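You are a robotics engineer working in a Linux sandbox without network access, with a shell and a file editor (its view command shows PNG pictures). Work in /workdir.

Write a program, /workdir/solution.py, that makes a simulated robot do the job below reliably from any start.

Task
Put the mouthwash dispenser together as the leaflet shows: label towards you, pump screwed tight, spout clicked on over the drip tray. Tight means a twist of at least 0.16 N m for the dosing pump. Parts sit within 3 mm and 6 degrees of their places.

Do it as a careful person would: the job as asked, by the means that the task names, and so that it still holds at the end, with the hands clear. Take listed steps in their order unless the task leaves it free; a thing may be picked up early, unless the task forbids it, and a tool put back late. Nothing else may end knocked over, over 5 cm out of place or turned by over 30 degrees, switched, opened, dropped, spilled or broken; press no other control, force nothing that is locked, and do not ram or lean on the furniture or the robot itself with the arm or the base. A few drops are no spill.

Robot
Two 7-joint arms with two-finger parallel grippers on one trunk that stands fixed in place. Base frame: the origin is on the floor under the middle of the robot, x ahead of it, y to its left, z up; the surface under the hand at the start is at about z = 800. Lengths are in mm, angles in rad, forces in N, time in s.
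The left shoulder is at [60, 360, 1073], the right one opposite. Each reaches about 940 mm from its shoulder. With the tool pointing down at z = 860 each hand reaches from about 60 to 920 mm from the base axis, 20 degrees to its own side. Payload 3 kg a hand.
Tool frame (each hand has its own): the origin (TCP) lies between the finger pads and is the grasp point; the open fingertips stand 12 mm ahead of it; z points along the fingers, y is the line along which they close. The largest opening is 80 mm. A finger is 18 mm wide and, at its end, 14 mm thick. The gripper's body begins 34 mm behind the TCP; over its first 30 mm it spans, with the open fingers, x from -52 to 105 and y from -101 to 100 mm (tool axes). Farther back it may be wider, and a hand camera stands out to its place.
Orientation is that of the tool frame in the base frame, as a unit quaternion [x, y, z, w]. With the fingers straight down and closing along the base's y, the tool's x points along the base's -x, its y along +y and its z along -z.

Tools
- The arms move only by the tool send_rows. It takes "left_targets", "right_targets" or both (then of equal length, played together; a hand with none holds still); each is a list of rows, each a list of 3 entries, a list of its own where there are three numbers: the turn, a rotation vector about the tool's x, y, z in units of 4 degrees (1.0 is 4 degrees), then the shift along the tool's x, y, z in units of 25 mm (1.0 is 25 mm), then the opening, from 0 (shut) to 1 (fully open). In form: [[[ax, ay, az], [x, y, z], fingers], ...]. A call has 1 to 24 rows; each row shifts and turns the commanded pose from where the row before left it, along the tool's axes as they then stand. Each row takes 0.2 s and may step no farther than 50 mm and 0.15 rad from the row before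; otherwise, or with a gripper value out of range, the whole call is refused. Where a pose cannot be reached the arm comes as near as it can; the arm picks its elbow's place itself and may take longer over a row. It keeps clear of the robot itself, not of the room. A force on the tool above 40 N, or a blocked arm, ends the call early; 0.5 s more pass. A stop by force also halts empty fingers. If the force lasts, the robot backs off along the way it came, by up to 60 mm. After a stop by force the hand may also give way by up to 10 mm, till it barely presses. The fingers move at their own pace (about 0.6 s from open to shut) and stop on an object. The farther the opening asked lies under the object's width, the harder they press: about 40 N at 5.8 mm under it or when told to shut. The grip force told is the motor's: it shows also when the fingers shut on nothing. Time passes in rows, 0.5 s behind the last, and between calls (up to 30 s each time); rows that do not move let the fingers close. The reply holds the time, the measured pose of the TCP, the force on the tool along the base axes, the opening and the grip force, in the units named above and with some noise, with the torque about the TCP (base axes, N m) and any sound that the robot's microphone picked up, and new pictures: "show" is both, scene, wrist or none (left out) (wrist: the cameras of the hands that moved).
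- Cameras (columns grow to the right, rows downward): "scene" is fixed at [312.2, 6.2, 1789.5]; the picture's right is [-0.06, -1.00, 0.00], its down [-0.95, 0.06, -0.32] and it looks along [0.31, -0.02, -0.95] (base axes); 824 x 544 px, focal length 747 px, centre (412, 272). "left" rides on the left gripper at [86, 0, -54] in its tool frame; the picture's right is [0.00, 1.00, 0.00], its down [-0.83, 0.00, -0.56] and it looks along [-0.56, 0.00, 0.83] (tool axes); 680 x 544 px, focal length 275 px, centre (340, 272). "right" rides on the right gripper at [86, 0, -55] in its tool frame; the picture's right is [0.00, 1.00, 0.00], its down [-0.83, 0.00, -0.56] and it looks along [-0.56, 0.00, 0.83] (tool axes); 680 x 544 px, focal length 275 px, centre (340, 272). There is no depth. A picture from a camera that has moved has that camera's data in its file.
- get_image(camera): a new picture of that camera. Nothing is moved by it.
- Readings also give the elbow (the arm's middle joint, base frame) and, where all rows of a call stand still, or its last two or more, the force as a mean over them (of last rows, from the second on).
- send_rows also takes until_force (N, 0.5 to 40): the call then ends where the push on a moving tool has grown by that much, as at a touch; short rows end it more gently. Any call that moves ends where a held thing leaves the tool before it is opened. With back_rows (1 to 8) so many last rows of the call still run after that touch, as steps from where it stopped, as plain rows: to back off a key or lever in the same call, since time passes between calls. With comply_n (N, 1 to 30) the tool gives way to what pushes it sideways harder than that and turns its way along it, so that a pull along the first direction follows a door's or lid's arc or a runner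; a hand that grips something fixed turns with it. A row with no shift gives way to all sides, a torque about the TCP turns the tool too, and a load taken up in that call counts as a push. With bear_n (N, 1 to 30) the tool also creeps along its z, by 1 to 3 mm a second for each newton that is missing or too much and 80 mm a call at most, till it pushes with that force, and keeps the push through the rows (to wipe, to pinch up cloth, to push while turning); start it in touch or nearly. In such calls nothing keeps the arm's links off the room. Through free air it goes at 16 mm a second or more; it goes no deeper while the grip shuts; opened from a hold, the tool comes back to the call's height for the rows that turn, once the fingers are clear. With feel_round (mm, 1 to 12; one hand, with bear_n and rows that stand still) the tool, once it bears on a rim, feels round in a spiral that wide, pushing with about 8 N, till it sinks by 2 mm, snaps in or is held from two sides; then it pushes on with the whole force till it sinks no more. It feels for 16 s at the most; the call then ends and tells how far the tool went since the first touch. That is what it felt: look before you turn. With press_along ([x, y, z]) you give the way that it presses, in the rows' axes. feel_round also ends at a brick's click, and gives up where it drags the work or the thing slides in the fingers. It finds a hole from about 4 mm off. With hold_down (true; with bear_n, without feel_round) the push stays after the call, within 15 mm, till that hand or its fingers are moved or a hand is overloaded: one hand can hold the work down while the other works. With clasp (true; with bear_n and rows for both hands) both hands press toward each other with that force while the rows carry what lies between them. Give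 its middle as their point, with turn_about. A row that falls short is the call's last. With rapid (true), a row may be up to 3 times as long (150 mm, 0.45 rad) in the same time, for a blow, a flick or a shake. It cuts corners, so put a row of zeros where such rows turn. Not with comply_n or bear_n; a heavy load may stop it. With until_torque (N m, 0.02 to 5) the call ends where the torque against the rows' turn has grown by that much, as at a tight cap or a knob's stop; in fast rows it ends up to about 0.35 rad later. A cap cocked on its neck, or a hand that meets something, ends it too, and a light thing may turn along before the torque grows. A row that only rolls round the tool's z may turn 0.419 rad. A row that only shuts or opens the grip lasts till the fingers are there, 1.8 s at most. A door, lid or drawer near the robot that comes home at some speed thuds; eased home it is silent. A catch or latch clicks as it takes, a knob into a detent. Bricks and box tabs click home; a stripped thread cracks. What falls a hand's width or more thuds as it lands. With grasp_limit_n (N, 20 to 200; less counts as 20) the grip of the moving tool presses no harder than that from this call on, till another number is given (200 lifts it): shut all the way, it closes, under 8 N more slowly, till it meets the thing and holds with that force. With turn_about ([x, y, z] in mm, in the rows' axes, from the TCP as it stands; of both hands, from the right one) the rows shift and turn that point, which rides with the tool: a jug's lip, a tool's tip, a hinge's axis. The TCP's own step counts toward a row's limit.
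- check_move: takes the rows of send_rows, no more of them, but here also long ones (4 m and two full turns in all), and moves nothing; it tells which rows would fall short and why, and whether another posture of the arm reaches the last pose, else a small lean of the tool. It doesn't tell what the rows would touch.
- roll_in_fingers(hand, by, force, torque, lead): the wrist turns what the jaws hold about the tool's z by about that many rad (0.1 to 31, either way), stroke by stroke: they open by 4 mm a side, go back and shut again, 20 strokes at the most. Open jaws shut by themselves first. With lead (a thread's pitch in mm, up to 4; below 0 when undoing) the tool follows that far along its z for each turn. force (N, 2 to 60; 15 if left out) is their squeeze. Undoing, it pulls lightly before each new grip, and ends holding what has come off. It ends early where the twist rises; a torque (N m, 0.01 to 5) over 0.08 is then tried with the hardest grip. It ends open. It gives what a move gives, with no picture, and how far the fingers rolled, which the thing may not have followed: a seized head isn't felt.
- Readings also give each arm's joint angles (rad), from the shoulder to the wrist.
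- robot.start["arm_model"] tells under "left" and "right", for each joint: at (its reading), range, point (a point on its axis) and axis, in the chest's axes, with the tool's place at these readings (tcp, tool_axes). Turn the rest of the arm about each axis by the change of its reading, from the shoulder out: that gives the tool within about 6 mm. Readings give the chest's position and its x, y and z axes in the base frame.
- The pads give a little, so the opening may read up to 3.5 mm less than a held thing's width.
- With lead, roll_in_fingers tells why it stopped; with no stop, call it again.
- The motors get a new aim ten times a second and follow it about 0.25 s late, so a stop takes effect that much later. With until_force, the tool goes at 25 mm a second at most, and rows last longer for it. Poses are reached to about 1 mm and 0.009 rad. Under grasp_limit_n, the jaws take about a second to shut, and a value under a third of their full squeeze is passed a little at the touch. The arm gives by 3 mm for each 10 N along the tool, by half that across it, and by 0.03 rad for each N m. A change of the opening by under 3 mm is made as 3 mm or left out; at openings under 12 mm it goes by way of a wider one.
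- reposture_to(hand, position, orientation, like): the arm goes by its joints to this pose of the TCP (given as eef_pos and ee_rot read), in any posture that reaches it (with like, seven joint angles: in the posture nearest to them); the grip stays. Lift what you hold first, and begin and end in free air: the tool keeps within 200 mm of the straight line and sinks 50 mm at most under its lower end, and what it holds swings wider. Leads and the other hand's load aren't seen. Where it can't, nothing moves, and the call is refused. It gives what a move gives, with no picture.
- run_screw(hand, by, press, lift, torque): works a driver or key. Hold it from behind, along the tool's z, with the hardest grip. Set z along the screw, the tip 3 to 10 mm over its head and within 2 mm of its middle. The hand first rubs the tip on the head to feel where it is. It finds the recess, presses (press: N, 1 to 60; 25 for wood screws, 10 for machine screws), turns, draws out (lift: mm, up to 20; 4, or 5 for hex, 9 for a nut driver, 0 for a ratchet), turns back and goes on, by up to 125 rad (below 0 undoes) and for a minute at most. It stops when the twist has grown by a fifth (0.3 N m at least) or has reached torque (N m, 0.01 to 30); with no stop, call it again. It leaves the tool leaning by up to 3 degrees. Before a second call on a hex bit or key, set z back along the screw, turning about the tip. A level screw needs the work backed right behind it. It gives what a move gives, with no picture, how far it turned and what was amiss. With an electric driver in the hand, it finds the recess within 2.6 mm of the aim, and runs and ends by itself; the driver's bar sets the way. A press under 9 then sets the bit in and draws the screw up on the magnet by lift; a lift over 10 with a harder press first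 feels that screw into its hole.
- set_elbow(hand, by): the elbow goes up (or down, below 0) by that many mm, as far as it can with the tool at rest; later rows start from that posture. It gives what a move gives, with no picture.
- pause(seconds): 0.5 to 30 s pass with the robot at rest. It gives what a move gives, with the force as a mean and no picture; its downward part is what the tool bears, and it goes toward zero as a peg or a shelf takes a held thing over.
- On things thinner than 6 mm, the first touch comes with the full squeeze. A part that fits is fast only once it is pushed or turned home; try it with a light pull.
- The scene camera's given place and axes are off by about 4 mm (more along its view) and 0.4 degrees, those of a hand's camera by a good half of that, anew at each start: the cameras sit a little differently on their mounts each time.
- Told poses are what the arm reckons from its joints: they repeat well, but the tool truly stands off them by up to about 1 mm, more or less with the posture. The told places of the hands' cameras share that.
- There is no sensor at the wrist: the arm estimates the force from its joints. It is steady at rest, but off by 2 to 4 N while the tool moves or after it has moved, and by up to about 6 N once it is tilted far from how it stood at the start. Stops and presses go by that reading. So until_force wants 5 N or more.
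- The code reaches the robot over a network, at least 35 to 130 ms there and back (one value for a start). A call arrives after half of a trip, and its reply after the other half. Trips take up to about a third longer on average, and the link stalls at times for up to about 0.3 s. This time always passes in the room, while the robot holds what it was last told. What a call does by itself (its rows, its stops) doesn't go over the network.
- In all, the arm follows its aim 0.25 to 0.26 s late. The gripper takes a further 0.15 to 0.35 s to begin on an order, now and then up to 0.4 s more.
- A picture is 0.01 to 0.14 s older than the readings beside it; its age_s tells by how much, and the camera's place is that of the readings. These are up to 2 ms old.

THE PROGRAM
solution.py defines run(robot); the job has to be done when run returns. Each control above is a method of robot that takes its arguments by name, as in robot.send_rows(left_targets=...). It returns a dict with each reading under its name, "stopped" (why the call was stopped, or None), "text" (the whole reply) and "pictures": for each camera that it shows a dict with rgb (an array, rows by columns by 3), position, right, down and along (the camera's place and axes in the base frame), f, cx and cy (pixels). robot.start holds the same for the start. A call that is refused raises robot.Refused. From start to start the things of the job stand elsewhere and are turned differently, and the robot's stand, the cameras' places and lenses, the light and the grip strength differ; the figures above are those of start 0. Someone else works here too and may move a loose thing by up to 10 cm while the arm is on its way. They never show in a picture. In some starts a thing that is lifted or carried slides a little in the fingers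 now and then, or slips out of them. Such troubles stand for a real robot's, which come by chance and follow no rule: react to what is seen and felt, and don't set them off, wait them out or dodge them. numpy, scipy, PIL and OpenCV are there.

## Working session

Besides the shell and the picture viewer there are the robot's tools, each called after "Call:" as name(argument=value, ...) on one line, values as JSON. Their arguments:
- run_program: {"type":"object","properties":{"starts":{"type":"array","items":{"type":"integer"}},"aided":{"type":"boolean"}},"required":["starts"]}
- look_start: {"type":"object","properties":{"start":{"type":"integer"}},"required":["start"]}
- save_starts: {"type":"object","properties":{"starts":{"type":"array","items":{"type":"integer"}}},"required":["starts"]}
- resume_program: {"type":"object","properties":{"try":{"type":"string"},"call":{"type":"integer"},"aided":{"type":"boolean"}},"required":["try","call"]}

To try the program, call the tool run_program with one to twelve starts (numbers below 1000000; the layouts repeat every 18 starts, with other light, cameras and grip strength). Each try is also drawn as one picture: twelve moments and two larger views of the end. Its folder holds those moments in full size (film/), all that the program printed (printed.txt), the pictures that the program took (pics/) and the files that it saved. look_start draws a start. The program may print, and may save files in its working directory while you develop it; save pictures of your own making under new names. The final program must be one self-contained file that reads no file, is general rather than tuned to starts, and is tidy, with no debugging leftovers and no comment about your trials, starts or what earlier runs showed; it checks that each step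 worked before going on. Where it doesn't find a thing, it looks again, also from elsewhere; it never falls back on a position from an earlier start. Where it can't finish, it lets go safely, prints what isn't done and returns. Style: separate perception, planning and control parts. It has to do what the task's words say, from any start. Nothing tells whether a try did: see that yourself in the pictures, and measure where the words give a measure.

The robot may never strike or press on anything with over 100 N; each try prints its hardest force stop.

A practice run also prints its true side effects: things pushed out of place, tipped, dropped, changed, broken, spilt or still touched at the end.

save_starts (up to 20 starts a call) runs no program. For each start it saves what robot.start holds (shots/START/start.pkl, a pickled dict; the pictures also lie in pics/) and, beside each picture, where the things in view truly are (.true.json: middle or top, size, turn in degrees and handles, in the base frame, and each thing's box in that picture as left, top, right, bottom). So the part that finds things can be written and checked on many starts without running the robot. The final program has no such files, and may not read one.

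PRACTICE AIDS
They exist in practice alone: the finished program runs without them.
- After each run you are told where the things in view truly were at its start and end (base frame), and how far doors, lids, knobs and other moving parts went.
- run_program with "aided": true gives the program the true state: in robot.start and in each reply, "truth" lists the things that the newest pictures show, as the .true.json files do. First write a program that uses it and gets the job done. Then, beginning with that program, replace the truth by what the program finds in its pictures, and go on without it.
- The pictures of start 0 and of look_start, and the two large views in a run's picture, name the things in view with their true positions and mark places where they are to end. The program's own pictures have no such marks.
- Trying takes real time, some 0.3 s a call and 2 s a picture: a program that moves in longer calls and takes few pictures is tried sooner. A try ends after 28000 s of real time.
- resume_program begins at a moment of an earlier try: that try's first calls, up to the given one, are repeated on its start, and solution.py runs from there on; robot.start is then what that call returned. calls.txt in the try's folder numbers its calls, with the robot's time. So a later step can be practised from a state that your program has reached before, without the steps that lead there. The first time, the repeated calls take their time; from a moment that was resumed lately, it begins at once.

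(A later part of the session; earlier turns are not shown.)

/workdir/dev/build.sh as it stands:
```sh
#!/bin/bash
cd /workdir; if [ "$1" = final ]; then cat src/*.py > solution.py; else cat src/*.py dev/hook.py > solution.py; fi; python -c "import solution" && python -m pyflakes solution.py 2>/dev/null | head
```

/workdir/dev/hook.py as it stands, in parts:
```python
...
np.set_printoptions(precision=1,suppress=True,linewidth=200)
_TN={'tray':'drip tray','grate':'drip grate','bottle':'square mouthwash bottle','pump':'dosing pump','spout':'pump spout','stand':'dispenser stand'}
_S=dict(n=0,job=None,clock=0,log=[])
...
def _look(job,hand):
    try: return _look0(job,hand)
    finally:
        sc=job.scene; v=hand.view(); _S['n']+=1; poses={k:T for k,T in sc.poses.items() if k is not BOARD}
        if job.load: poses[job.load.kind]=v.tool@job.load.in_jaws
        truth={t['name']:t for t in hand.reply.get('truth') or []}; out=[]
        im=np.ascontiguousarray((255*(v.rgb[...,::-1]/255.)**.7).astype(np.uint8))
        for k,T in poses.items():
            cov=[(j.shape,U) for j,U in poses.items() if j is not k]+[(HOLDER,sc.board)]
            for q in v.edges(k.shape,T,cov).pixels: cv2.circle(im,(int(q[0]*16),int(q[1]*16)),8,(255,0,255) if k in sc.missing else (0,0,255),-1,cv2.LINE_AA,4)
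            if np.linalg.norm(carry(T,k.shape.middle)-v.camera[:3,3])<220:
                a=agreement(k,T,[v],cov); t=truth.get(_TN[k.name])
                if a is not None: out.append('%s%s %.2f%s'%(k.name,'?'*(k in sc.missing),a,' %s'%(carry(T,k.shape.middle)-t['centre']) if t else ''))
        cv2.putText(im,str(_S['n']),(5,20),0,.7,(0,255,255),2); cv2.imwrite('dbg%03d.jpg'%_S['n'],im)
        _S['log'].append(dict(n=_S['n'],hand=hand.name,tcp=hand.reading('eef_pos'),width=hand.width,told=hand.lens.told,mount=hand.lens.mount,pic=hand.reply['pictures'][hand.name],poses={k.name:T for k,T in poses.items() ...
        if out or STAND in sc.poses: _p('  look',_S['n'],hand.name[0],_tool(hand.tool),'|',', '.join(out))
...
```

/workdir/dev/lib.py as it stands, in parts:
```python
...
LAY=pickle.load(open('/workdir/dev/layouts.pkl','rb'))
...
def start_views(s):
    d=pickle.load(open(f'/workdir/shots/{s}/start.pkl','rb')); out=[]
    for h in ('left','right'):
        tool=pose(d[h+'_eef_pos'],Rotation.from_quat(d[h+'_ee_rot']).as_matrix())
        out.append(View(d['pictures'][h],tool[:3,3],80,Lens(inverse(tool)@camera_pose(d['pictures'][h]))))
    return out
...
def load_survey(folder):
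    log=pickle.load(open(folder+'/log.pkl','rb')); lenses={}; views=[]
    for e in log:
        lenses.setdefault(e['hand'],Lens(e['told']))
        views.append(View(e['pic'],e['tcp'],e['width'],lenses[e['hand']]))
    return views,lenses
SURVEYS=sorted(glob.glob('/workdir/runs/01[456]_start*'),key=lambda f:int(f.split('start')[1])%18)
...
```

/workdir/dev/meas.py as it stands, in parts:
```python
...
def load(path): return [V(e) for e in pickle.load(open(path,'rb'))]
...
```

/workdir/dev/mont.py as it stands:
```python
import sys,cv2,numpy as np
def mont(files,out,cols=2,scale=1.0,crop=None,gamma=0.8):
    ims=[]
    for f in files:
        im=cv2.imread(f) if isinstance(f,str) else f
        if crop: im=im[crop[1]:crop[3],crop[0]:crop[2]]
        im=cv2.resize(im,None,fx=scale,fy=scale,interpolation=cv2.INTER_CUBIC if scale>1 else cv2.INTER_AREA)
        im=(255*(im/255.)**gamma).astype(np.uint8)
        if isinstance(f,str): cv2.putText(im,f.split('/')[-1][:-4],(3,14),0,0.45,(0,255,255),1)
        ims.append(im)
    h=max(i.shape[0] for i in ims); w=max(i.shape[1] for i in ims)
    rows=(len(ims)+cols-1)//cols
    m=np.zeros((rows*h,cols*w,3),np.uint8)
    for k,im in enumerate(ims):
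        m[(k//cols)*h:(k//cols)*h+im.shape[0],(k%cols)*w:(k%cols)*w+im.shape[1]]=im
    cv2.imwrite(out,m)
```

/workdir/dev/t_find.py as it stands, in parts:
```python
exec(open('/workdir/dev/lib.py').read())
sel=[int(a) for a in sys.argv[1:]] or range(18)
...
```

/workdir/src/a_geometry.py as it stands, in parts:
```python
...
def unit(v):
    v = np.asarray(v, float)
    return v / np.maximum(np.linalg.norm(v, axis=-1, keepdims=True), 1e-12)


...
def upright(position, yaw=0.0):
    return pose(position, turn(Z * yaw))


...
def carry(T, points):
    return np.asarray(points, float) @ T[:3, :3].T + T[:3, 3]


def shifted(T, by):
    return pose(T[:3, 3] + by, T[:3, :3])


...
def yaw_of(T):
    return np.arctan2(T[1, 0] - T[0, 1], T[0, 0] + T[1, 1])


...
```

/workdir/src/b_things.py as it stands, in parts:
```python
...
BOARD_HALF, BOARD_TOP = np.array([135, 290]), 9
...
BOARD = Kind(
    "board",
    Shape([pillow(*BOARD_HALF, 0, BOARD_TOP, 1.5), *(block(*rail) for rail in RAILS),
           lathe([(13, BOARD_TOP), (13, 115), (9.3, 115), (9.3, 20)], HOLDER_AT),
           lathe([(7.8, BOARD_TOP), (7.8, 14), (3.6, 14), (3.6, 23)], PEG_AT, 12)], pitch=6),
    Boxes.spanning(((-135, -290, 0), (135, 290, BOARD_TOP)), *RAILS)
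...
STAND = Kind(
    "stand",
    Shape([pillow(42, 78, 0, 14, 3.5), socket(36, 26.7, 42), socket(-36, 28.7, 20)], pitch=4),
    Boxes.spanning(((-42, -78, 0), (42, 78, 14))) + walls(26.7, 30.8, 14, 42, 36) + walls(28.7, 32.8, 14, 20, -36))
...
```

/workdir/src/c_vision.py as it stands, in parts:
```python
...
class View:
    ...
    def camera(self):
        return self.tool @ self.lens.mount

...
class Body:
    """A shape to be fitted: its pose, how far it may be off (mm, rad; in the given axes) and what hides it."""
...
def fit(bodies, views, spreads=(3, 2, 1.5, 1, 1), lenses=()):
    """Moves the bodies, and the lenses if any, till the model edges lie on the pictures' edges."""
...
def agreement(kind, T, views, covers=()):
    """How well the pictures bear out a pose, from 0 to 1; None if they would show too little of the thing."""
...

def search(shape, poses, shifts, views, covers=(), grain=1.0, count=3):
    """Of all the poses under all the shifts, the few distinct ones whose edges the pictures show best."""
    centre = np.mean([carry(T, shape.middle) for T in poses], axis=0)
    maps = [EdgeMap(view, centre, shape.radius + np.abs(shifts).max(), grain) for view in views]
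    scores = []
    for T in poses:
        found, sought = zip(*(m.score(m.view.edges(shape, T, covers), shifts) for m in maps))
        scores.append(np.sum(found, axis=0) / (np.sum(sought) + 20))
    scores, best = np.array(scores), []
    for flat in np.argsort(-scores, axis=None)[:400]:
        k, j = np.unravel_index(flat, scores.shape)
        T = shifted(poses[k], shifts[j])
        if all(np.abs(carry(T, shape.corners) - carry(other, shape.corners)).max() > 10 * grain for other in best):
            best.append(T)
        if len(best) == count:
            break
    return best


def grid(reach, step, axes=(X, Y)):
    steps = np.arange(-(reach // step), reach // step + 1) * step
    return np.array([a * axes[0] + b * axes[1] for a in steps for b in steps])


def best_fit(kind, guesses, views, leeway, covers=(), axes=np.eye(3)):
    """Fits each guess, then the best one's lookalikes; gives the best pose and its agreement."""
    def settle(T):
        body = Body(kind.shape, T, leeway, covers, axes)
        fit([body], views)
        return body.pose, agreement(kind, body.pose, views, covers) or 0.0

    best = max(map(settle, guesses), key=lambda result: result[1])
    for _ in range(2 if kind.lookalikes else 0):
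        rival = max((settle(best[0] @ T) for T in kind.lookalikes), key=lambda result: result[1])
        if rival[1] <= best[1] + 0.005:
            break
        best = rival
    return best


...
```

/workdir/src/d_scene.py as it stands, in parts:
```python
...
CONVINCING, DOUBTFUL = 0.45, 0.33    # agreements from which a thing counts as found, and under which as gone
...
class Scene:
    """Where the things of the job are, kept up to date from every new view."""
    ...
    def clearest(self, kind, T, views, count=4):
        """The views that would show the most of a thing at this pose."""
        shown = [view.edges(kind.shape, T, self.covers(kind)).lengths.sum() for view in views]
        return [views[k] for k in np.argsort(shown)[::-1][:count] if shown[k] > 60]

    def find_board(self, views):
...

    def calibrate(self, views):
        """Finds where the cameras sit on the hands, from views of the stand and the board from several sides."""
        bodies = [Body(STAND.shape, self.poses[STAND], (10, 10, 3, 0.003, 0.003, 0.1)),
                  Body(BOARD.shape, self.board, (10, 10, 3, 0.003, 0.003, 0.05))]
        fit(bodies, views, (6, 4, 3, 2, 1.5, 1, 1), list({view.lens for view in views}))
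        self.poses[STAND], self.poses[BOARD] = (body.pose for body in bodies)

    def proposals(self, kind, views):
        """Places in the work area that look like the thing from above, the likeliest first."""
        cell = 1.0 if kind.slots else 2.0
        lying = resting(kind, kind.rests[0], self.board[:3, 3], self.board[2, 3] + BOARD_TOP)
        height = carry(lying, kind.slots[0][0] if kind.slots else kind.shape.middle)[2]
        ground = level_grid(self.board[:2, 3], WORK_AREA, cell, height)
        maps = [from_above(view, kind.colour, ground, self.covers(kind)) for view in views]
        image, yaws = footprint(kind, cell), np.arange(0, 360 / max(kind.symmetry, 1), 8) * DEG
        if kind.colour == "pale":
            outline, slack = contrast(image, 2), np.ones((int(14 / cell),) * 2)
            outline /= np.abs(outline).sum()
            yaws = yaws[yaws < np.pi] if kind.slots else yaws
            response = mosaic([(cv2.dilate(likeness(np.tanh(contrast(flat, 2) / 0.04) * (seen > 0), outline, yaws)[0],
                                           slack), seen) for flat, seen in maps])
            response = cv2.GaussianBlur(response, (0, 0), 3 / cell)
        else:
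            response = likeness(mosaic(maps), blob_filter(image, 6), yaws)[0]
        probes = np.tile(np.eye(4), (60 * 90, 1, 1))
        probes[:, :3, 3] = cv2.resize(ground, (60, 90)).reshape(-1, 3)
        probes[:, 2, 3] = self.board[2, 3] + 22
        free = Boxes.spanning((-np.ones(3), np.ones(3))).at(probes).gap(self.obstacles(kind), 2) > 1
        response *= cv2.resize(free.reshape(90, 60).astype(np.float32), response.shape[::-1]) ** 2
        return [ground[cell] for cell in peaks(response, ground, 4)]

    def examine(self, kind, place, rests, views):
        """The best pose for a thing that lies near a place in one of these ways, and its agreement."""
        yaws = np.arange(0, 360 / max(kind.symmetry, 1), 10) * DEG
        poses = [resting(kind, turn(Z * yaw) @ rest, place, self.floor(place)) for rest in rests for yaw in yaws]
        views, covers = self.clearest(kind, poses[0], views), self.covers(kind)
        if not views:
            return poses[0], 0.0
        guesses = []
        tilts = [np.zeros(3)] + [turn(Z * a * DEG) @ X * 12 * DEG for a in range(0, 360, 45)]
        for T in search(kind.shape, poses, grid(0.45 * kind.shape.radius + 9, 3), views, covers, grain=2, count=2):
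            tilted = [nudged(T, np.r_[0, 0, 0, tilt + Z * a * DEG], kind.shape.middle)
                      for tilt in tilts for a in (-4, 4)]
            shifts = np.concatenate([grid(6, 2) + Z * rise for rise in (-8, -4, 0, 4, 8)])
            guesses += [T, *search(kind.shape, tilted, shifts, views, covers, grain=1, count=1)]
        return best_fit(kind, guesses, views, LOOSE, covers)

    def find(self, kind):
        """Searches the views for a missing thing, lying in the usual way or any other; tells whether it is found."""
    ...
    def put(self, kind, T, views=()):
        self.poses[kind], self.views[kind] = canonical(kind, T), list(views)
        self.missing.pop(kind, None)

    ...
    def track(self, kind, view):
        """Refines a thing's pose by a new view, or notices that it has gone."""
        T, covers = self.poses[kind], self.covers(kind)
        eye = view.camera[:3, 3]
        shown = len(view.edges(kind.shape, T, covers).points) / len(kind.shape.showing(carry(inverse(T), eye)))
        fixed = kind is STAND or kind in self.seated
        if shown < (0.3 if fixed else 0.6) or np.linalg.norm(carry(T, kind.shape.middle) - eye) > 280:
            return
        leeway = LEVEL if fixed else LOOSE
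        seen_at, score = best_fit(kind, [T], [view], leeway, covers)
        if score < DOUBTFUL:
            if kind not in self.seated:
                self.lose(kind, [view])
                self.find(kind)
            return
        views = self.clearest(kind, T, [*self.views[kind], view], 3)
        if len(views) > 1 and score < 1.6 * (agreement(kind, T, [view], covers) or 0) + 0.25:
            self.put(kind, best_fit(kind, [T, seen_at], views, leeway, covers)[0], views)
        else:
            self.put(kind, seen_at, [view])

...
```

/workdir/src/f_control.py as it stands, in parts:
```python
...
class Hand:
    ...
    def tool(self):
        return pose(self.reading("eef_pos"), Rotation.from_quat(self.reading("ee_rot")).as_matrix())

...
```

```bash
cd /workdir && grep -v "^truly" runs/017_start3/printed.txt | sed 's/; the commanded pose now lies on the row.s line, as far along as the tool got//; s/the force on the tool changed by as much as was asked/touch/' | head -75 | cut -c1-230
```

```text
   40   find stand True [706.   91.2 826.4] tilt 1
   40   find bottle True [797.3 183.9 863.7] tilt 0
   40   find tray True [593.5 338.8 814.2] tilt 13
   40   find spout True [797.  311.6 819.8] tilt 7
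   40   find grate True [619.  139.6 817.5] tilt 2
   40   find pump True [620.4  -4.  819.9] tilt 80
   40 TAKE tray
   72   look 9 l [576.5 341.2 890.7] head -49 lean 13 | tray 0.55 [ 0.6  2.7 -1.9]
   75   look 10 l [586.4 340.7 854. ] head -50 lean 12 | tray 0.49 [ 0.6  2.7 -1.1]
   82    jaws 0 -> 55.5
   84   look 11 l [591.7 339.5 844.1] head -51 lean 13 | tray 0.44 [-0.3  1.2  0.9]
   90 SET DOWN tray [525.7 -17.8 798.8]
   91   look 12 l [525.9 -14.6 830.3] head -120 lean 4 | pump 0.24 [ 0.4  2.  -2.1], tray 0.60 [ 0.8 -1.4 -0.6]
   94    stop: stopped in row 5 (left hand): touch  [526.8 -13.1 818.7] F [-0.3 -1.   0.2] w 55.5
   95    jaws 66 -> 65.5
   98   find pump True [621.9  -6.4 822. ] tilt 80
   98   look 13 l [528.9 -11.4 878.5] head -119 lean 3 | stand 0.14 [ 1.3  1.6 -1.4], pump 0.77 [ 1.9 -0.4 -0. ], tray 0.74 [ 0.9 -1.1 -1.5]
   98 TAKE tray
  103   look 14 l [525.9 -17.5 888.6] head 150 lean 1 | stand 0.48 [ 1.3  1.6 -1.4], pump 0.23 [ 2.  -0.4 -0.1], tray 0.43 [ 0.3 -1.9 -1.9]
  106   look 15 l [526.4 -18.7 848. ] head 150 lean 2 | grate 0.18 [ 0.7  2.2 -1. ], pump 0.23 [ 2.  -0.4 -0.1], tray 0.40 [ 0.1 -1.9 -0.4]
  113    jaws 0 -> 55.3
  115   look 16 l [526.9 -19.5 836.8] head 150 lean 4 | pump 0.16 [ 2.  -0.4 -0.1], tray 0.43 [-3.9  1.2 -2.3]
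  118    stop: stopped in row 4 (left hand): the held thing left the tool; the commanded pose is now the measured one  [529.9 -22.  906.3] F [ 0.5  0.1 -0.1] w 37.4
Setback: the left hand was stopped: stopped in row 4 (left hand): the held thing left the tool; the commanded pose is now the measured one.
  126 SEAT tray
  127   look 17 l [694.3  55.9 860.7] head -1 lean 3 | stand 0.43 [ 1.3  1.6 -1.4], grate 0.37 [ 0.7  2.2 -1. ], pump 0.15 [ 2.  -0.4 -0.1], tray? 0.00 [174.6  76.3   7.8]
Setback: the tray slipped out of the jaws.
  130   look 18 l [732.3  55.3 985.4] head 0 lean 10 | 
  135   look 19 l [706.4  87.5 985.8] head 80 lean 10 | 
  135   find tray True [523.6 -19.1 810.4] tilt 3
  135 TAKE tray
  146   look 20 r [527.3 -17.7 888.5] head 150 lean 3 | stand 0.25 [-2.   0.3 -0.3], pump 0.77 [ 0.5 -1.9 -0. ], tray 0.40 [-3.1  0.9 -1.6]
  148   look 21 r [524.6 -18.3 848.8] head 150 lean 3 | pump 0.73 [ 0.5 -1.5 -0.4], tray 0.43 [-1.6  0.2 -2. ]
  156    jaws 0 -> 55.3
  158   look 22 r [524.2 -19.6 835.9] head 150 lean 2 | pump 0.74 [ 0.6 -1.5 -0.5], tray 0.44 [-0.3 -0.9 -0.9]
  162 SEAT tray
  163   look 23 r [698.6  57.1 862.9] head 90 lean 2 | stand 0.77 [-0.5 -0.5 -0.3], grate 0.33 [-0.1  3.3 -1.3], pump 0.74 [-0.9  0.1 -0.9], tray 0.53 [-0.4  1.  -1.1]
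  168   look 24 r [700.   56.1 862.7] head 90 lean 2 | stand 0.69 [-0.5 -0.3 -0.3], grate 0.31 [-0.1  3.3 -1.3], pump 0.71 [-1.   0.3 -1. ], tray 0.53 [-1.1  0.8 -1.2]
  173    off seat tray 0.8 -0.7 0.5
  174    jaws 65 -> 65.4
  177   look 25 r [701.3  58.4 904.1] head 90 lean 2 | stand 0.81 [-0.5  0.  -0.5], pump 0.74 [-0.7  0.1 -0.7], tray 0.54 [-1.2  0.3 -1.6]
  177    off seat tray 0.5 -1.0 1.1
  177 TAKE grate
  188   look 26 l [619.4 117.4 897.9] head 178 lean 2 | stand 0.45 [-0.3  0.4 -0.9], grate 0.67 [-0.1  3.3 -1.2], pump 0.43 [-0.7  0.1 -0.7], tray 0.56 [-1.   0.6 -2.1]
  192   look 27 l [618.3 119.1 858.3] head 178 lean 1 | stand 0.42 [-0.3  0.4 -0.9], grate 0.76 [-0.2  0.  -0.9], pump 0.36 [-0.7  0.1 -0.7], tray 0.55 [-1.1  0.6 -2.1]
  200    jaws 0 -> 2.3
  202   look 28 l [617.  116.7 847.3] head 179 lean 1 | stand 0.45 [0.1 0.1 0.2], pump 0.59 [ 0.  -0.5  0.2], tray 0.49 [-0.9  0.6 -1.7], grate 0.80 [-2.3  0.5 -2. ]
  208 SEAT grate
  208   look 29 l [722.6  55.9 874.2] head -91 lean 2 | stand 0.56 [-0.   0.4  0.1], bottle 0.35 [ 0.5  2.5 -1. ], pump 0.70 [ 2.   1.5 -0.8], tray 0.35 [-0.8 -0.1 -1.8], grate 0.79 [ 0.3 -2.1 -2.5]
  212   look 30 l [720.8  54.6 875.1] head -94 lean 2 | stand 0.59 [-0.3  0.5  0.1], bottle 0.37 [ 0.5  2.5 -1. ], pump 0.68 [ 1.8  1.4 -0.8], tray 0.40 [ 1.8 -0.  -0.6], grate 0.80 [-0.7 -1.6 -2.6]
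  217   look 31 l [723.8  55.2 876.2] head -91 lean 2 | stand 0.46 [-0.3  0.5  0.1], bottle 0.38 [ 0.5  2.5 -1. ], pump 0.67 [ 1.7  1.5 -0.7], tray 0.44 [ 1.8  0.2 -0.2], grate 0.80 [-0.7 -1.9 -1.5]
  222    stop: stopped in row 7 (left hand): touch  [724.1  55.3 865.6] F [-1.   0.7  0.9] w 2.3
  222    off seat grate 0.3 5.2 0.3
Setback: the grate didn't go in.
  225 SEAT grate
  225   look 32 l [724.3  55.4 876.3] head -91 lean 3 | stand 0.59 [-0.2  0.5  0.1], bottle 0.37 [ 0.5  2.5 -1. ], pump 0.68 [ 1.8  1.4 -0.7], tray 0.44 [ 1.9  0.1 -0.4], grate 0.80 [-0.4 -1.8 -2.1]
  231    stop: stopped in row 7 (left hand): touch  [723.1  54.3 859.9] F [0.  1.3 1.1] w 2.3
  231    off seat grate 1.7 -0.3 0.6
  232    jaws 12 -> 12.3
  234   look 33 l [725.3  51.9 919.2] head -91 lean 2 | stand 0.61 [0.1 0.6 0.1], bottle 0.41 [ 0.5  2.5 -1. ], tray 0.50 [ 1.9  1.  -0.3], grate 0.58 [-0.1 -1.4  0.6]
  234    off seat grate 2.4 0.9 1.5
Setback: the grate doesn't sit right.
  234 TAKE grate
  245   look 34 r [719.6  53.1 929. ] head 90 lean 1 | stand 0.77 [-0.1  0.4 -0.6], pump 0.75 [0.3 0.1 0.6], tray 0.31 [ 1.7  0.6 -0.9], grate 0.86 [-0.2  0.2 -0.6]
  248   look 35 r [721.5  55.7 888.1] head 89 lean 0 | stand 0.72 [-0.2  0.4 -0.7], pump 0.73 [0.1 0.  0.1], tray 0.35 [ 1.7  0.7 -0.8], grate 0.85 [-0.4  0.2 -0.5]
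  256    jaws 0 -> 2.3
  256    off seat grate 1.7 0.7 0.7
  258   look 36 r [721.9  55.  874.2] head 89 lean 1 | stand 0.70 [-0.2  0.4 -0.7], pump 0.71 [-0.6  0.5 -1. ], tray 0.36 [ 2.6 -0.4 -0.8], grate 0.87 [-1.3  0.8 -1.4]
  260 SEAT grate
  260   look 37 r [725.5  53.6 875.1] head 90 lean 0 | stand 0.73 [-0.2 -0.2 -0.5], pump 0.73 [-1.1  0.7 -1.5], tray 0.55 [ 0.8 -0.4 -0.3], grate 0.87 [-0.7  0.1 -1.2]
  265   look 38 r [723.5  53.7 875.1] head 90 lean 1 | stand 0.72 [-0.3 -0.2 -0.5], pump 0.63 [-0.5  0.3 -0.9], tray 0.56 [ 0.7 -0.9  0.3], grate 0.87 [-0.9 -0.3 -0.7]
  271    off seat grate 0.5 -0.4 0.4
  272    jaws 12 -> 12.3
  275   look 39 r [723.4  54.3 916.6] head 90 lean 1 | stand 0.80 [-0.1  0.2 -0.6], pump 0.75 [-0.5  0.3 -0.9], tray 0.47 [-0.2  0.4 -0.4], grate 0.87 [ 0.1 -1.4  1.3]
  275    off seat grate 0.9 1.7 0.7
```

```bash
cd /workdir && cat > dev/d.py <<'E'
import sys,cv2,numpy as np,glob
run=sorted(glob.glob('/workdir/runs/*'+sys.argv[1]))[-1]; cols=int(sys.argv[2]); sc=float(sys.argv[3])
ims=[cv2.resize(cv2.imread(f'{run}/dbg{int(n):03d}.jpg')[:470],None,fx=sc,fy=sc,interpolation=cv2.INTER_AREA if sc<1 else cv2.INTER_CUBIC) for n in sys.argv[4:]]
while len(ims)%cols: ims.append(np.zeros_like(ims[0]))
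cv2.imwrite('/workdir/v/a.png',np.vstack([np.hstack(ims[i:i+cols]) for i in range(0,len(ims),cols)]))
E
python dev/d.py start3 3 1 9 10 11 14 16 23; python - <<'E'
import pickle,numpy as np
np.set_printoptions(precision=2,suppress=True)
L=pickle.load(open('/workdir/runs/017_start3/log.pkl','rb'))
import cv2
for e in (L[9],L[22]): print(e['hand'],(e['mount']-e['told'])[:3,3],np.degrees(cv2.Rodrigues(e['mount'][:3,:3]@e['told'][:3,:3].T)[0].ravel()),e['board'][:3,3])
E
```

```text
left [ 0.65  1.15 -0.16] [-0.14 -0.12  0.4 ] [741.51  90.56 798.75]
right [ 4.47  3.37 -4.39] [0.21 0.16 0.17] [741.51  90.56 798.75]
```

View /workdir/v/a.png

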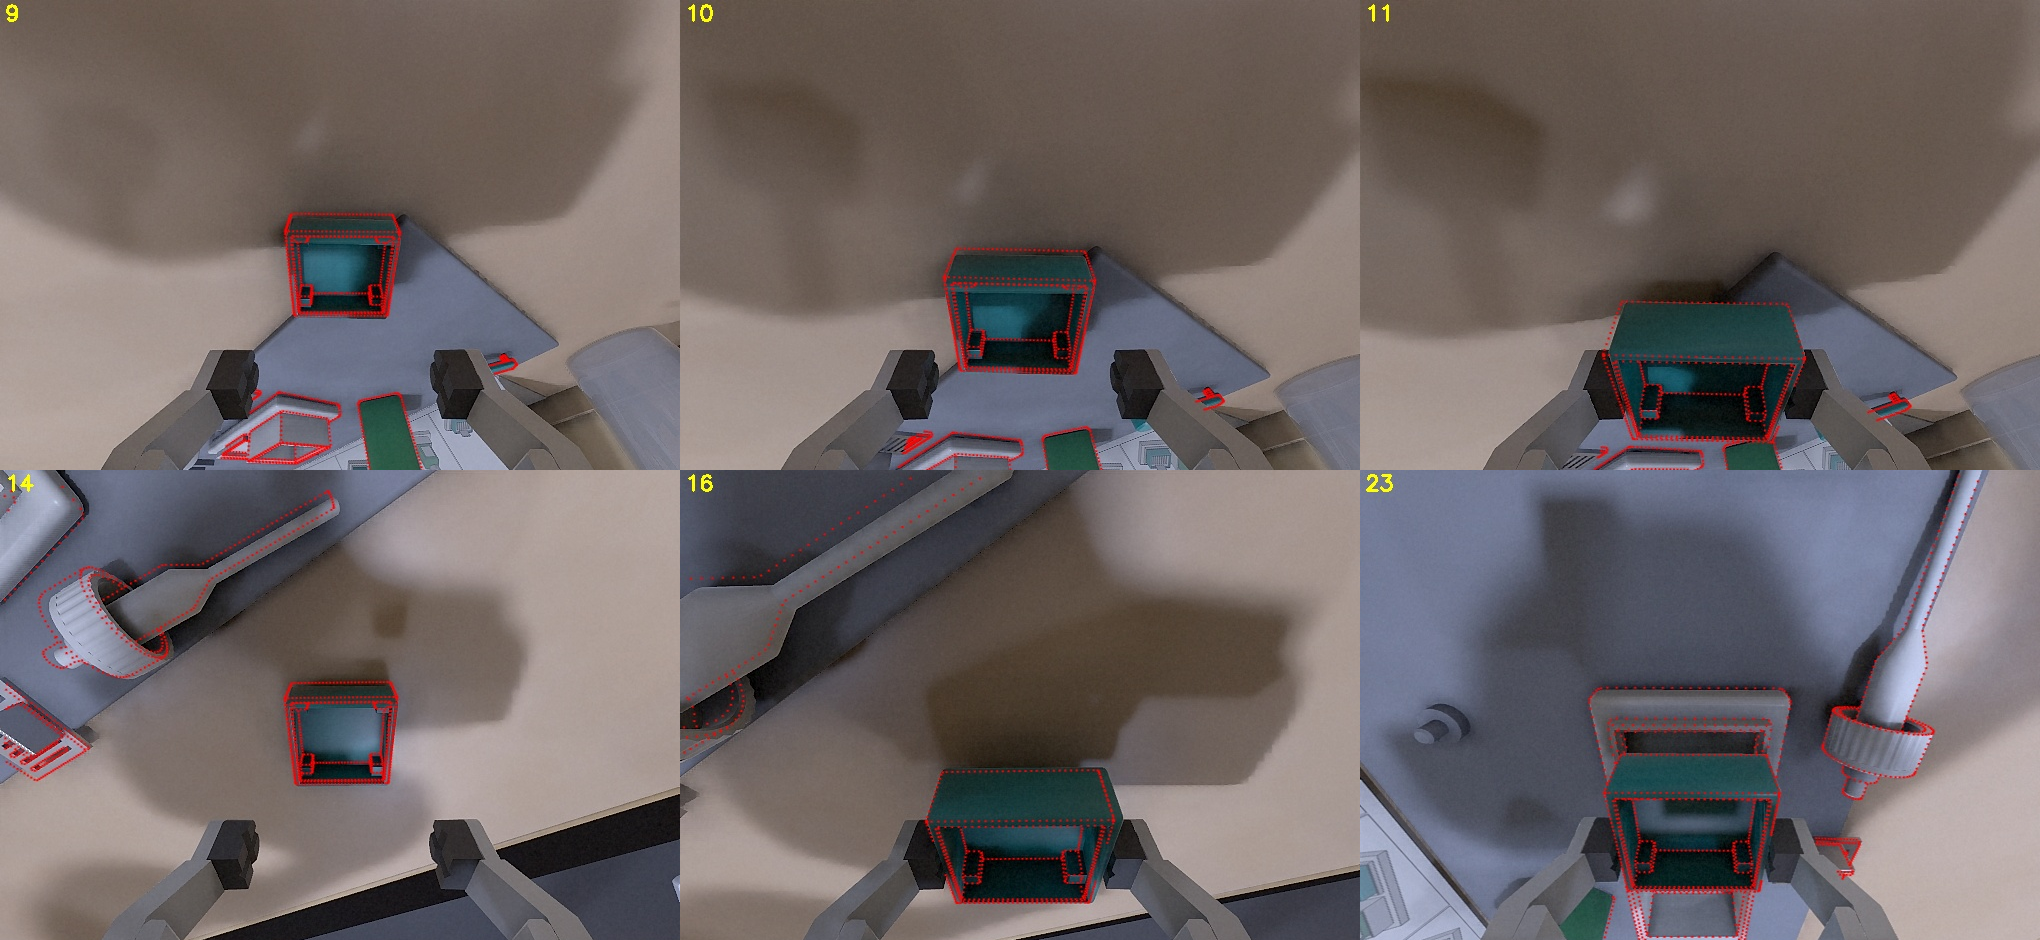

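```bash
cd /workdir && grep -v "^truly" runs/017_start3/printed.txt | sed 's/; the commanded pose now lies on the row.s line, as far along as the tool got//; s/the force on the tool changed by as much as was asked/touch/' | sed -n 76,92p | cut -c1-230; python dev/d.py start3 3 1 31 38 69
```

```text
  275 TAKE bottle
  285   look 40 l [794.2 185.1 961.5] head -40 lean 1 | bottle 0.73 [ 1.1  2.  -0.2]
  289   look 41 l [796.1 185.7 922.1] head -41 lean 1 | stand 0.78 [ 0.7  2.3 -0.4], bottle 0.70 [ 2.1  0.9 -2.2], spout 0.75 [1.4 0.7 2.6]
  298    jaws 0 -> 51.5
  300   look 42 l [797.  184.4 907.2] head -40 lean 0 | stand 0.80 [ 0.7  2.4 -0.2], spout 0.82 [ 2.   2.2 -0.5], grate 0.81 [ 0.9 -1.6  1.4], bottle 0.72 [ 3.2 -1.4 -2.7]
  309 SEAT bottle
  309   look 43 l [705.6 129.7 944.7] head -180 lean 4 | stand 0.58 [-0.   2.6 -0.9], tray 0.25 [ 0.1  1.3 -1.8], grate 0.83 [ 1.3 -2.   1.1], bottle 0.72 [-1.8 -1.9 -2.1]
  312   look 44 l [701.2 129.8 949.7] head -178 lean 1 | stand 0.59 [-0.2  2.6 -1.3], tray 0.27 [ 0.1  1.3 -1.8], grate 0.85 [ 1.1 -2.   1. ], bottle 0.71 [-1.6 -1.6 -2.2]
  318    stop: stopped in row 8 (left hand): touch  [701.3 127.7 934.8] F [ 1.  -0.6  1.7] w 51.1
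  318    off seat bottle 2.6 24.7 0.4
Setback: the bottle didn't go in.
  320 SEAT bottle
  321   look 45 l [700.7 130.  948.8] head -178 lean 1 | stand 0.58 [-0.5  2.7 -1.4], tray 0.24 [ 0.1  1.3 -1.8], grate 0.86 [ 0.9 -1.9  1. ], bottle 0.70 [-1.5 -2.1 -1.9]
  326    stop: stopped in row 7 (left hand): touch  [699.8 129.9 936.7] F [1.5 1.2 2.1] w 51.1
  326    off seat bottle 0.5 26.8 0.3
Setback: the bottle didn't go in.
  329 SEAT bottle
```

View /workdir/v/a.png

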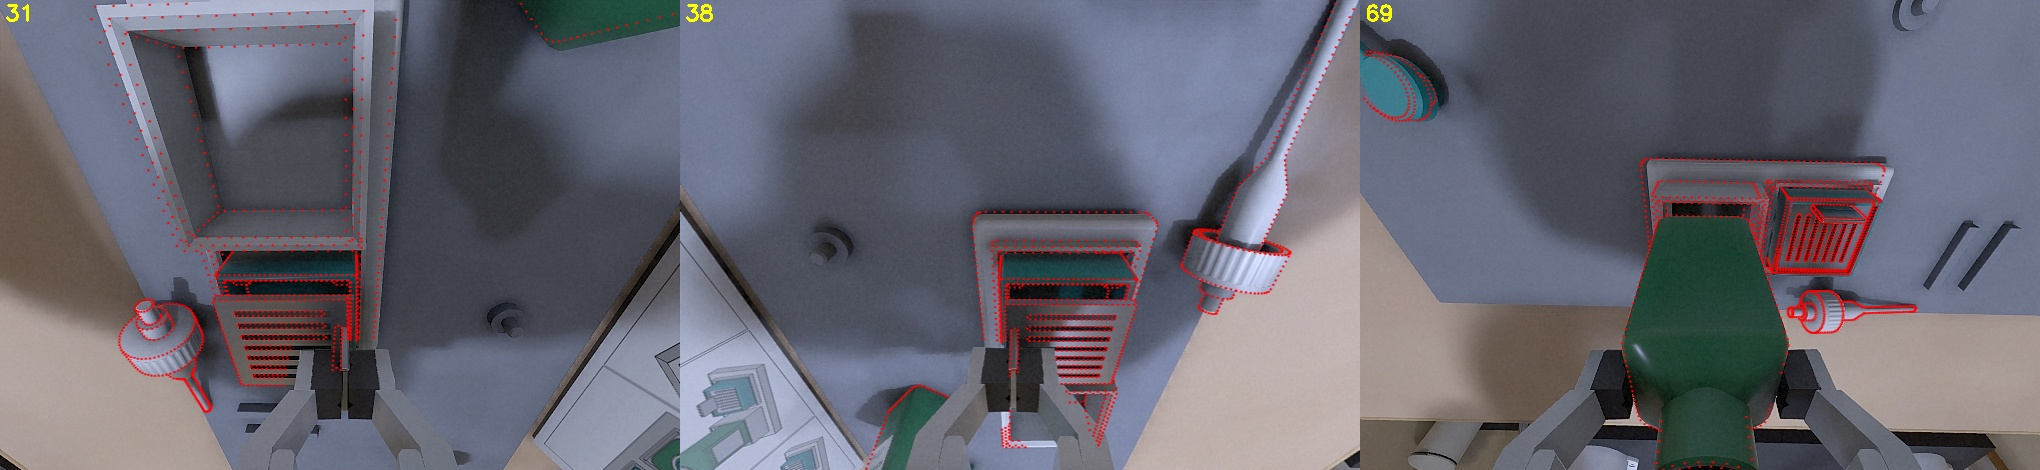

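```bash
cd /workdir && export OMP_NUM_THREADS=1 && python - <<'E'
p='src/c_vision.py'; s=open(p).read()
s=s.replace("def search(shape, poses, shifts, views, covers=(), grain=1.0, count=3):","def search(shape, poses, shifts, views, covers=(), grain=1.0, count=3, distinct=10.0):")
s=s.replace(".max() > 10 * grain for other in best)",".max() > distinct for other in best)")
s=s.replace('''def best_fit(''','''def nearby(shape, T, view, covers, reach=6.0):
    """A pose, and those a little to the side of it whose edges the view shows best."""
    sight = carry(T, shape.middle) - view.camera[:3, 3]
    across = unit(np.cross(sight, view.camera[:3, 1]))
    shifts = grid(reach, np.linalg.norm(sight) / view.focal * 1.3, (across, unit(np.cross(sight, across))))
    return [T, *search(shape, [T], shifts, [view], covers, 0.5, 3, 2.0)]


def best_fit(''')
open(p,'w').write(s)
p='src/d_scene.py'; s=open(p).read()
s=s.replace("grain=2, count=2):","grain=2, count=2,\n                        distinct=20):")
a=s.index("    def calibrate"); b=s.index("    def proposals")
s=s[:a]+'''    def calibrate(self, views):
        """Finds where the cameras sit on the hands, from views of the stand and the board from several sides."""
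        lenses, stand = list(dict.fromkeys(view.lens for view in views)), self.poses[STAND]
        stand = upright(np.r_[stand[:2, 3], self.board[2, 3] + BOARD_TOP], yaw_of(stand))
        rates, misses = [np.eye(3 + 3 * len(lenses)) / 6], [np.zeros(3 + 3 * len(lenses))]
        for view in self.clearest(STAND, stand, views, len(views)):
            seen_at, score = best_fit(STAND, nearby(STAND.shape, stand, view, (), 16), [view],
                                      (20, 20, 20, 0.006, 0.006, 0.03))
            if score > CONVINCING:
                rates.append(np.hstack([np.eye(3), *(-view.tool[:3, :3] * (view.lens is lens) for lens in lenses)]))
                misses.append(seen_at[:3, 3] - stand[:3, 3])
        shifts = np.linalg.lstsq(np.vstack(rates), np.concatenate(misses), rcond=None)[0].reshape(-1, 3)
        for lens, shift in zip(lenses, shifts[1:]):
            lens.mount = shifted(lens.mount, shift)
        stand = shifted(stand, shifts[0])
        board = Body(BOARD.shape, self.board, (10, 10, 3, 0.003, 0.003, 0.05))
        fit([board], views, (6, 4, 3, 2))
        bodies = [Body(STAND.shape, stand, (10, 10, 3, 0.003, 0.003, 0.1)), board]
        fit(bodies, views, (2, 2, 1.5, 1.5, 1, 1, 1), lenses)
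        self.poses[BOARD] = board.pose
        self.put(STAND, bodies[0].pose, self.clearest(STAND, bodies[0].pose, views, 3))

'''+s[b:]
s=s.replace("seen_at, score = best_fit(kind, [T], [view], leeway, covers)","seen_at, score = best_fit(kind, nearby(kind.shape, T, view, covers), [view], leeway, covers)")
open(p,'w').write(s)
p='dev/hook.py'; s=open(p).read()
s=s.replace("board=sc.board,","board=sc.board,truth=truth,")
open(p,'w').write(s)
E
cat > dev/t_cal.py <<'E'
exec(open('/workdir/dev/lib.py').read())
def finger_mid(v):
    g=v.features[352:385,:,0].mean(0); d=np.diff(cv2.GaussianBlur(g[None],(0,0),1)[0])
    return None
fs=['/workdir/runs/017_start3']+SURVEYS
for f in fs[int(sys.argv[1])::2]:
    s=int(f.split('start')[1]); views,lenses=load_survey(f); sc=Scene(); t0=time.time()
    sv=views[:8] if '017' in f else views[2:]
    sc.find_board(start_views(3) if '017' in f else views[:2]); sc.missing[STAND]=list(sv); ok=sc.find(STAND)
    tr=np.array(LAY[s%18]['dispenser stand']['centre']); e0=sc.poses[STAND][:3,3]-tr+(0,0,21)
    sc.calibrate(sv)
    print(s,ok,e0,'stand',sc.poses[STAND][:3,3]-tr+(0,0,21),'board',sc.board[:3,3]-tr-(40,0,-30),'agr',np.array([10*(agreement(STAND,sc.poses[STAND],[v]) or 0) for v in sv]),'lens',*[(l.mount-l.told)[:3,3] for l in lenses.values()],'%.1fs'%(time.time()-t0))
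E
(python dev/t_cal.py 0 > /tmp/a.txt 2>&1 &  python dev/t_cal.py 1 > /tmp/b.txt 2>&1; wait); cat /tmp/a.txt /tmp/b.txt
```

```text
3 True [ 6.4  1.1 -3.4] stand [0.1 0.3 0.6] board [0.4 0.1 0. ] agr [8.  8.  7.1 7.2 8.2 8.1 7.3 7.7] lens [ 4.2  1.5 -5.7] [ 0.4 -0.7 -0.8] 12.0s
37 True [ 0.4  1.7 -0.3] stand [-0.6  0.2  0.4] board [-0.5  0.1 -0.9] agr [7.9 7.7 6.1 7.4 8.1 7.8 6.8 6.5] lens [-0.8 -0.   0.3] [ 1.2 -1.5 -0.6] 12.2s
39 True [ 1.8  1.5 -1.5] stand [0.2 0.1 0.5] board [ 0.4  0.1 -0.2] agr [7.9 7.2 6.6 6.8 8.1 8.2 7.3 7.4] lens [-0.5 -0.9 -0.4] [ 0.9 -0.1 -0.1] 5.9s
41 True [ 1.6  2.4 -4.2] stand [0.1 0.4 0.3] board [ 0.3  0.3 -0.1] agr [7.5 6.8 6.  6.4 8.6 8.1 7.6 7.6] lens [-0.1 -3.4 -3.2] [ 1.9 -0.4 -2.4] 12.8s
43 True [ 3.2 -2.6  3.9] stand [ 0.1 -0.2  0.9] board [ 0.2 -0.7  0.3] agr [7.6 7.5 6.6 7.1 7.3 7.1 4.1 5.9] lens [ 0.6  0.5 -3.1] [1.9 3.1 3.6] 12.7s
45 True [-0.7  1.   2.4] stand [-0.8  0.1  1.6] board [-0.6  0.2 -0. ] agr [7.7 7.4 6.1 7.  8.1 7.7 6.  6.6] lens [-1.1  1.5 -3.4] [ 1.5 -0.   0.9] 12.3s
47 True [ 1.8  4.1 -0.3] stand [ 0.1 -0.1  0.8] board [ 0.3 -0.1 -0.2] agr [7.8 7.1 6.5 6.2 8.2 8.  7.2 6.6] lens [ 1.1  1.9 -2.1] [ 0.2 -2.8 -1.7] 12.3s
49 True [-2.8 -1.1 -0. ] stand [-0.3 -0.2  0.2] board [-0.  -0.3 -0.8] agr [7.1 7.  6.3 6.3 8.  7.8 6.7 6.7] lens [ 0.5  0.  -1.5] [-2.7  1.3  2.2] 12.2s
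51 True [ 2.   1.9 -1.5] stand [ 0.2 -0.2  0.7] board [ 0.4 -0.3 -0.2] agr [6.9 6.6 6.  5.8 8.2 7.6 7.  6.8] lens [ 3.6 -2.5 -1.1] [-1.2 -2.  -2.5] 12.7s
53 True [-1.8 -1.8  1.4] stand [0.  0.1 0.4] board [ 0.3  0.1 -0.8] agr [7.7 7.  6.3 6.4 8.4 7.8 6.7 7. ] lens [-4.4  0.1  1.2] [-0.6  2.3  0.6] 12.8s
36 True [ 2.4 -0.5 -3.1] stand [ 0.2 -0.1 -0.9] board [ 0.4  0.  -1.4] agr [7.6 7.2 6.6 6.4 8.6 8.3 7.3 7.4] lens [-0.1  1.1 -2.4] [3.9 0.6 1.6] 12.3s
38 True [ 2.  -0.9  3.1] stand [ 0.3 -0.1  1. ] board [ 0.5 -0.2  0.2] agr [7.9 7.5 6.9 7.2 8.6 8.2 7.6 7.1] lens [-0.6  1.2  2. ] [ 3.1 -1.9 -2.9] 12.2s
40 True [ 2.1 -0.2 -3.2] stand [ 0.4  0.5 -0.5] board [ 0.6  0.1 -1. ] agr [7.  6.7 6.3 6.5 8.6 8.  7.  6.9] lens [ 1.1  1.2 -0.3] [ 3.1  1.2 -2.2] 12.4s
42 True [ 1.4 -1.5 -1.4] stand [ 0.2 -0.2 -0.1] board [ 0.4 -0.3 -0.3] agr [8.  7.5 7.2 7.6 8.6 8.2 7.7 7.3] lens [ 0.2 -1.7 -0.6] [ 1.   1.7 -0.9] 12.4s
44 True [1.5 1.3 0.1] stand [-0.5  0.7  2.3] board [-0.3  0.9  1.1] agr [7.5 6.8 6.4 5.2 7.9 7.5 6.4 6. ] lens [ 1.3 -0.5 -5.4] [-0.5  1.5  1.1] 12.8s
46 True [ 0.1 -0.3  0.1] stand [ 0.3  0.1 -0.2] board [ 0.4 -0.  -0.4] agr [8.2 7.9 7.  7.5 8.4 8.3 7.3 6.9] lens [-0.1 -0.1  1.2] [-2.4  0.1  2.6] 12.3s
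12 True [ 1.3  2.3 -2.7] stand [0.1 1.1 0.2] board [ 0.1  1.  -1.2] agr [6.7 6.3 5.4 5.7 7.2 7.  5.6 5.9] lens [ 1.5 -0.2 -1.1] [-1.8  1.2 -0.5] 12.6s
50 True [-1.5 -0.2  0.1] stand [-0.4  0.4  1.1] board [0.2 0.3 0.1] agr [7.7 7.7 7.1 7.3 7.7 7.1 5.6 6.2] lens [-1.   0.8 -1.4] [-0.3  1.3 -0. ] 5.8s
16 True [ 2.  -1.1 -1.8] stand [0.  0.  0.1] board [ 0.1 -0.3 -0.4] agr [7.4 7.4 6.5 6.5 8.1 8.2 7.2 7. ] lens [-3.6 -0.6  4.3] [ 5.4  0.  -2.5] 12.2s
```

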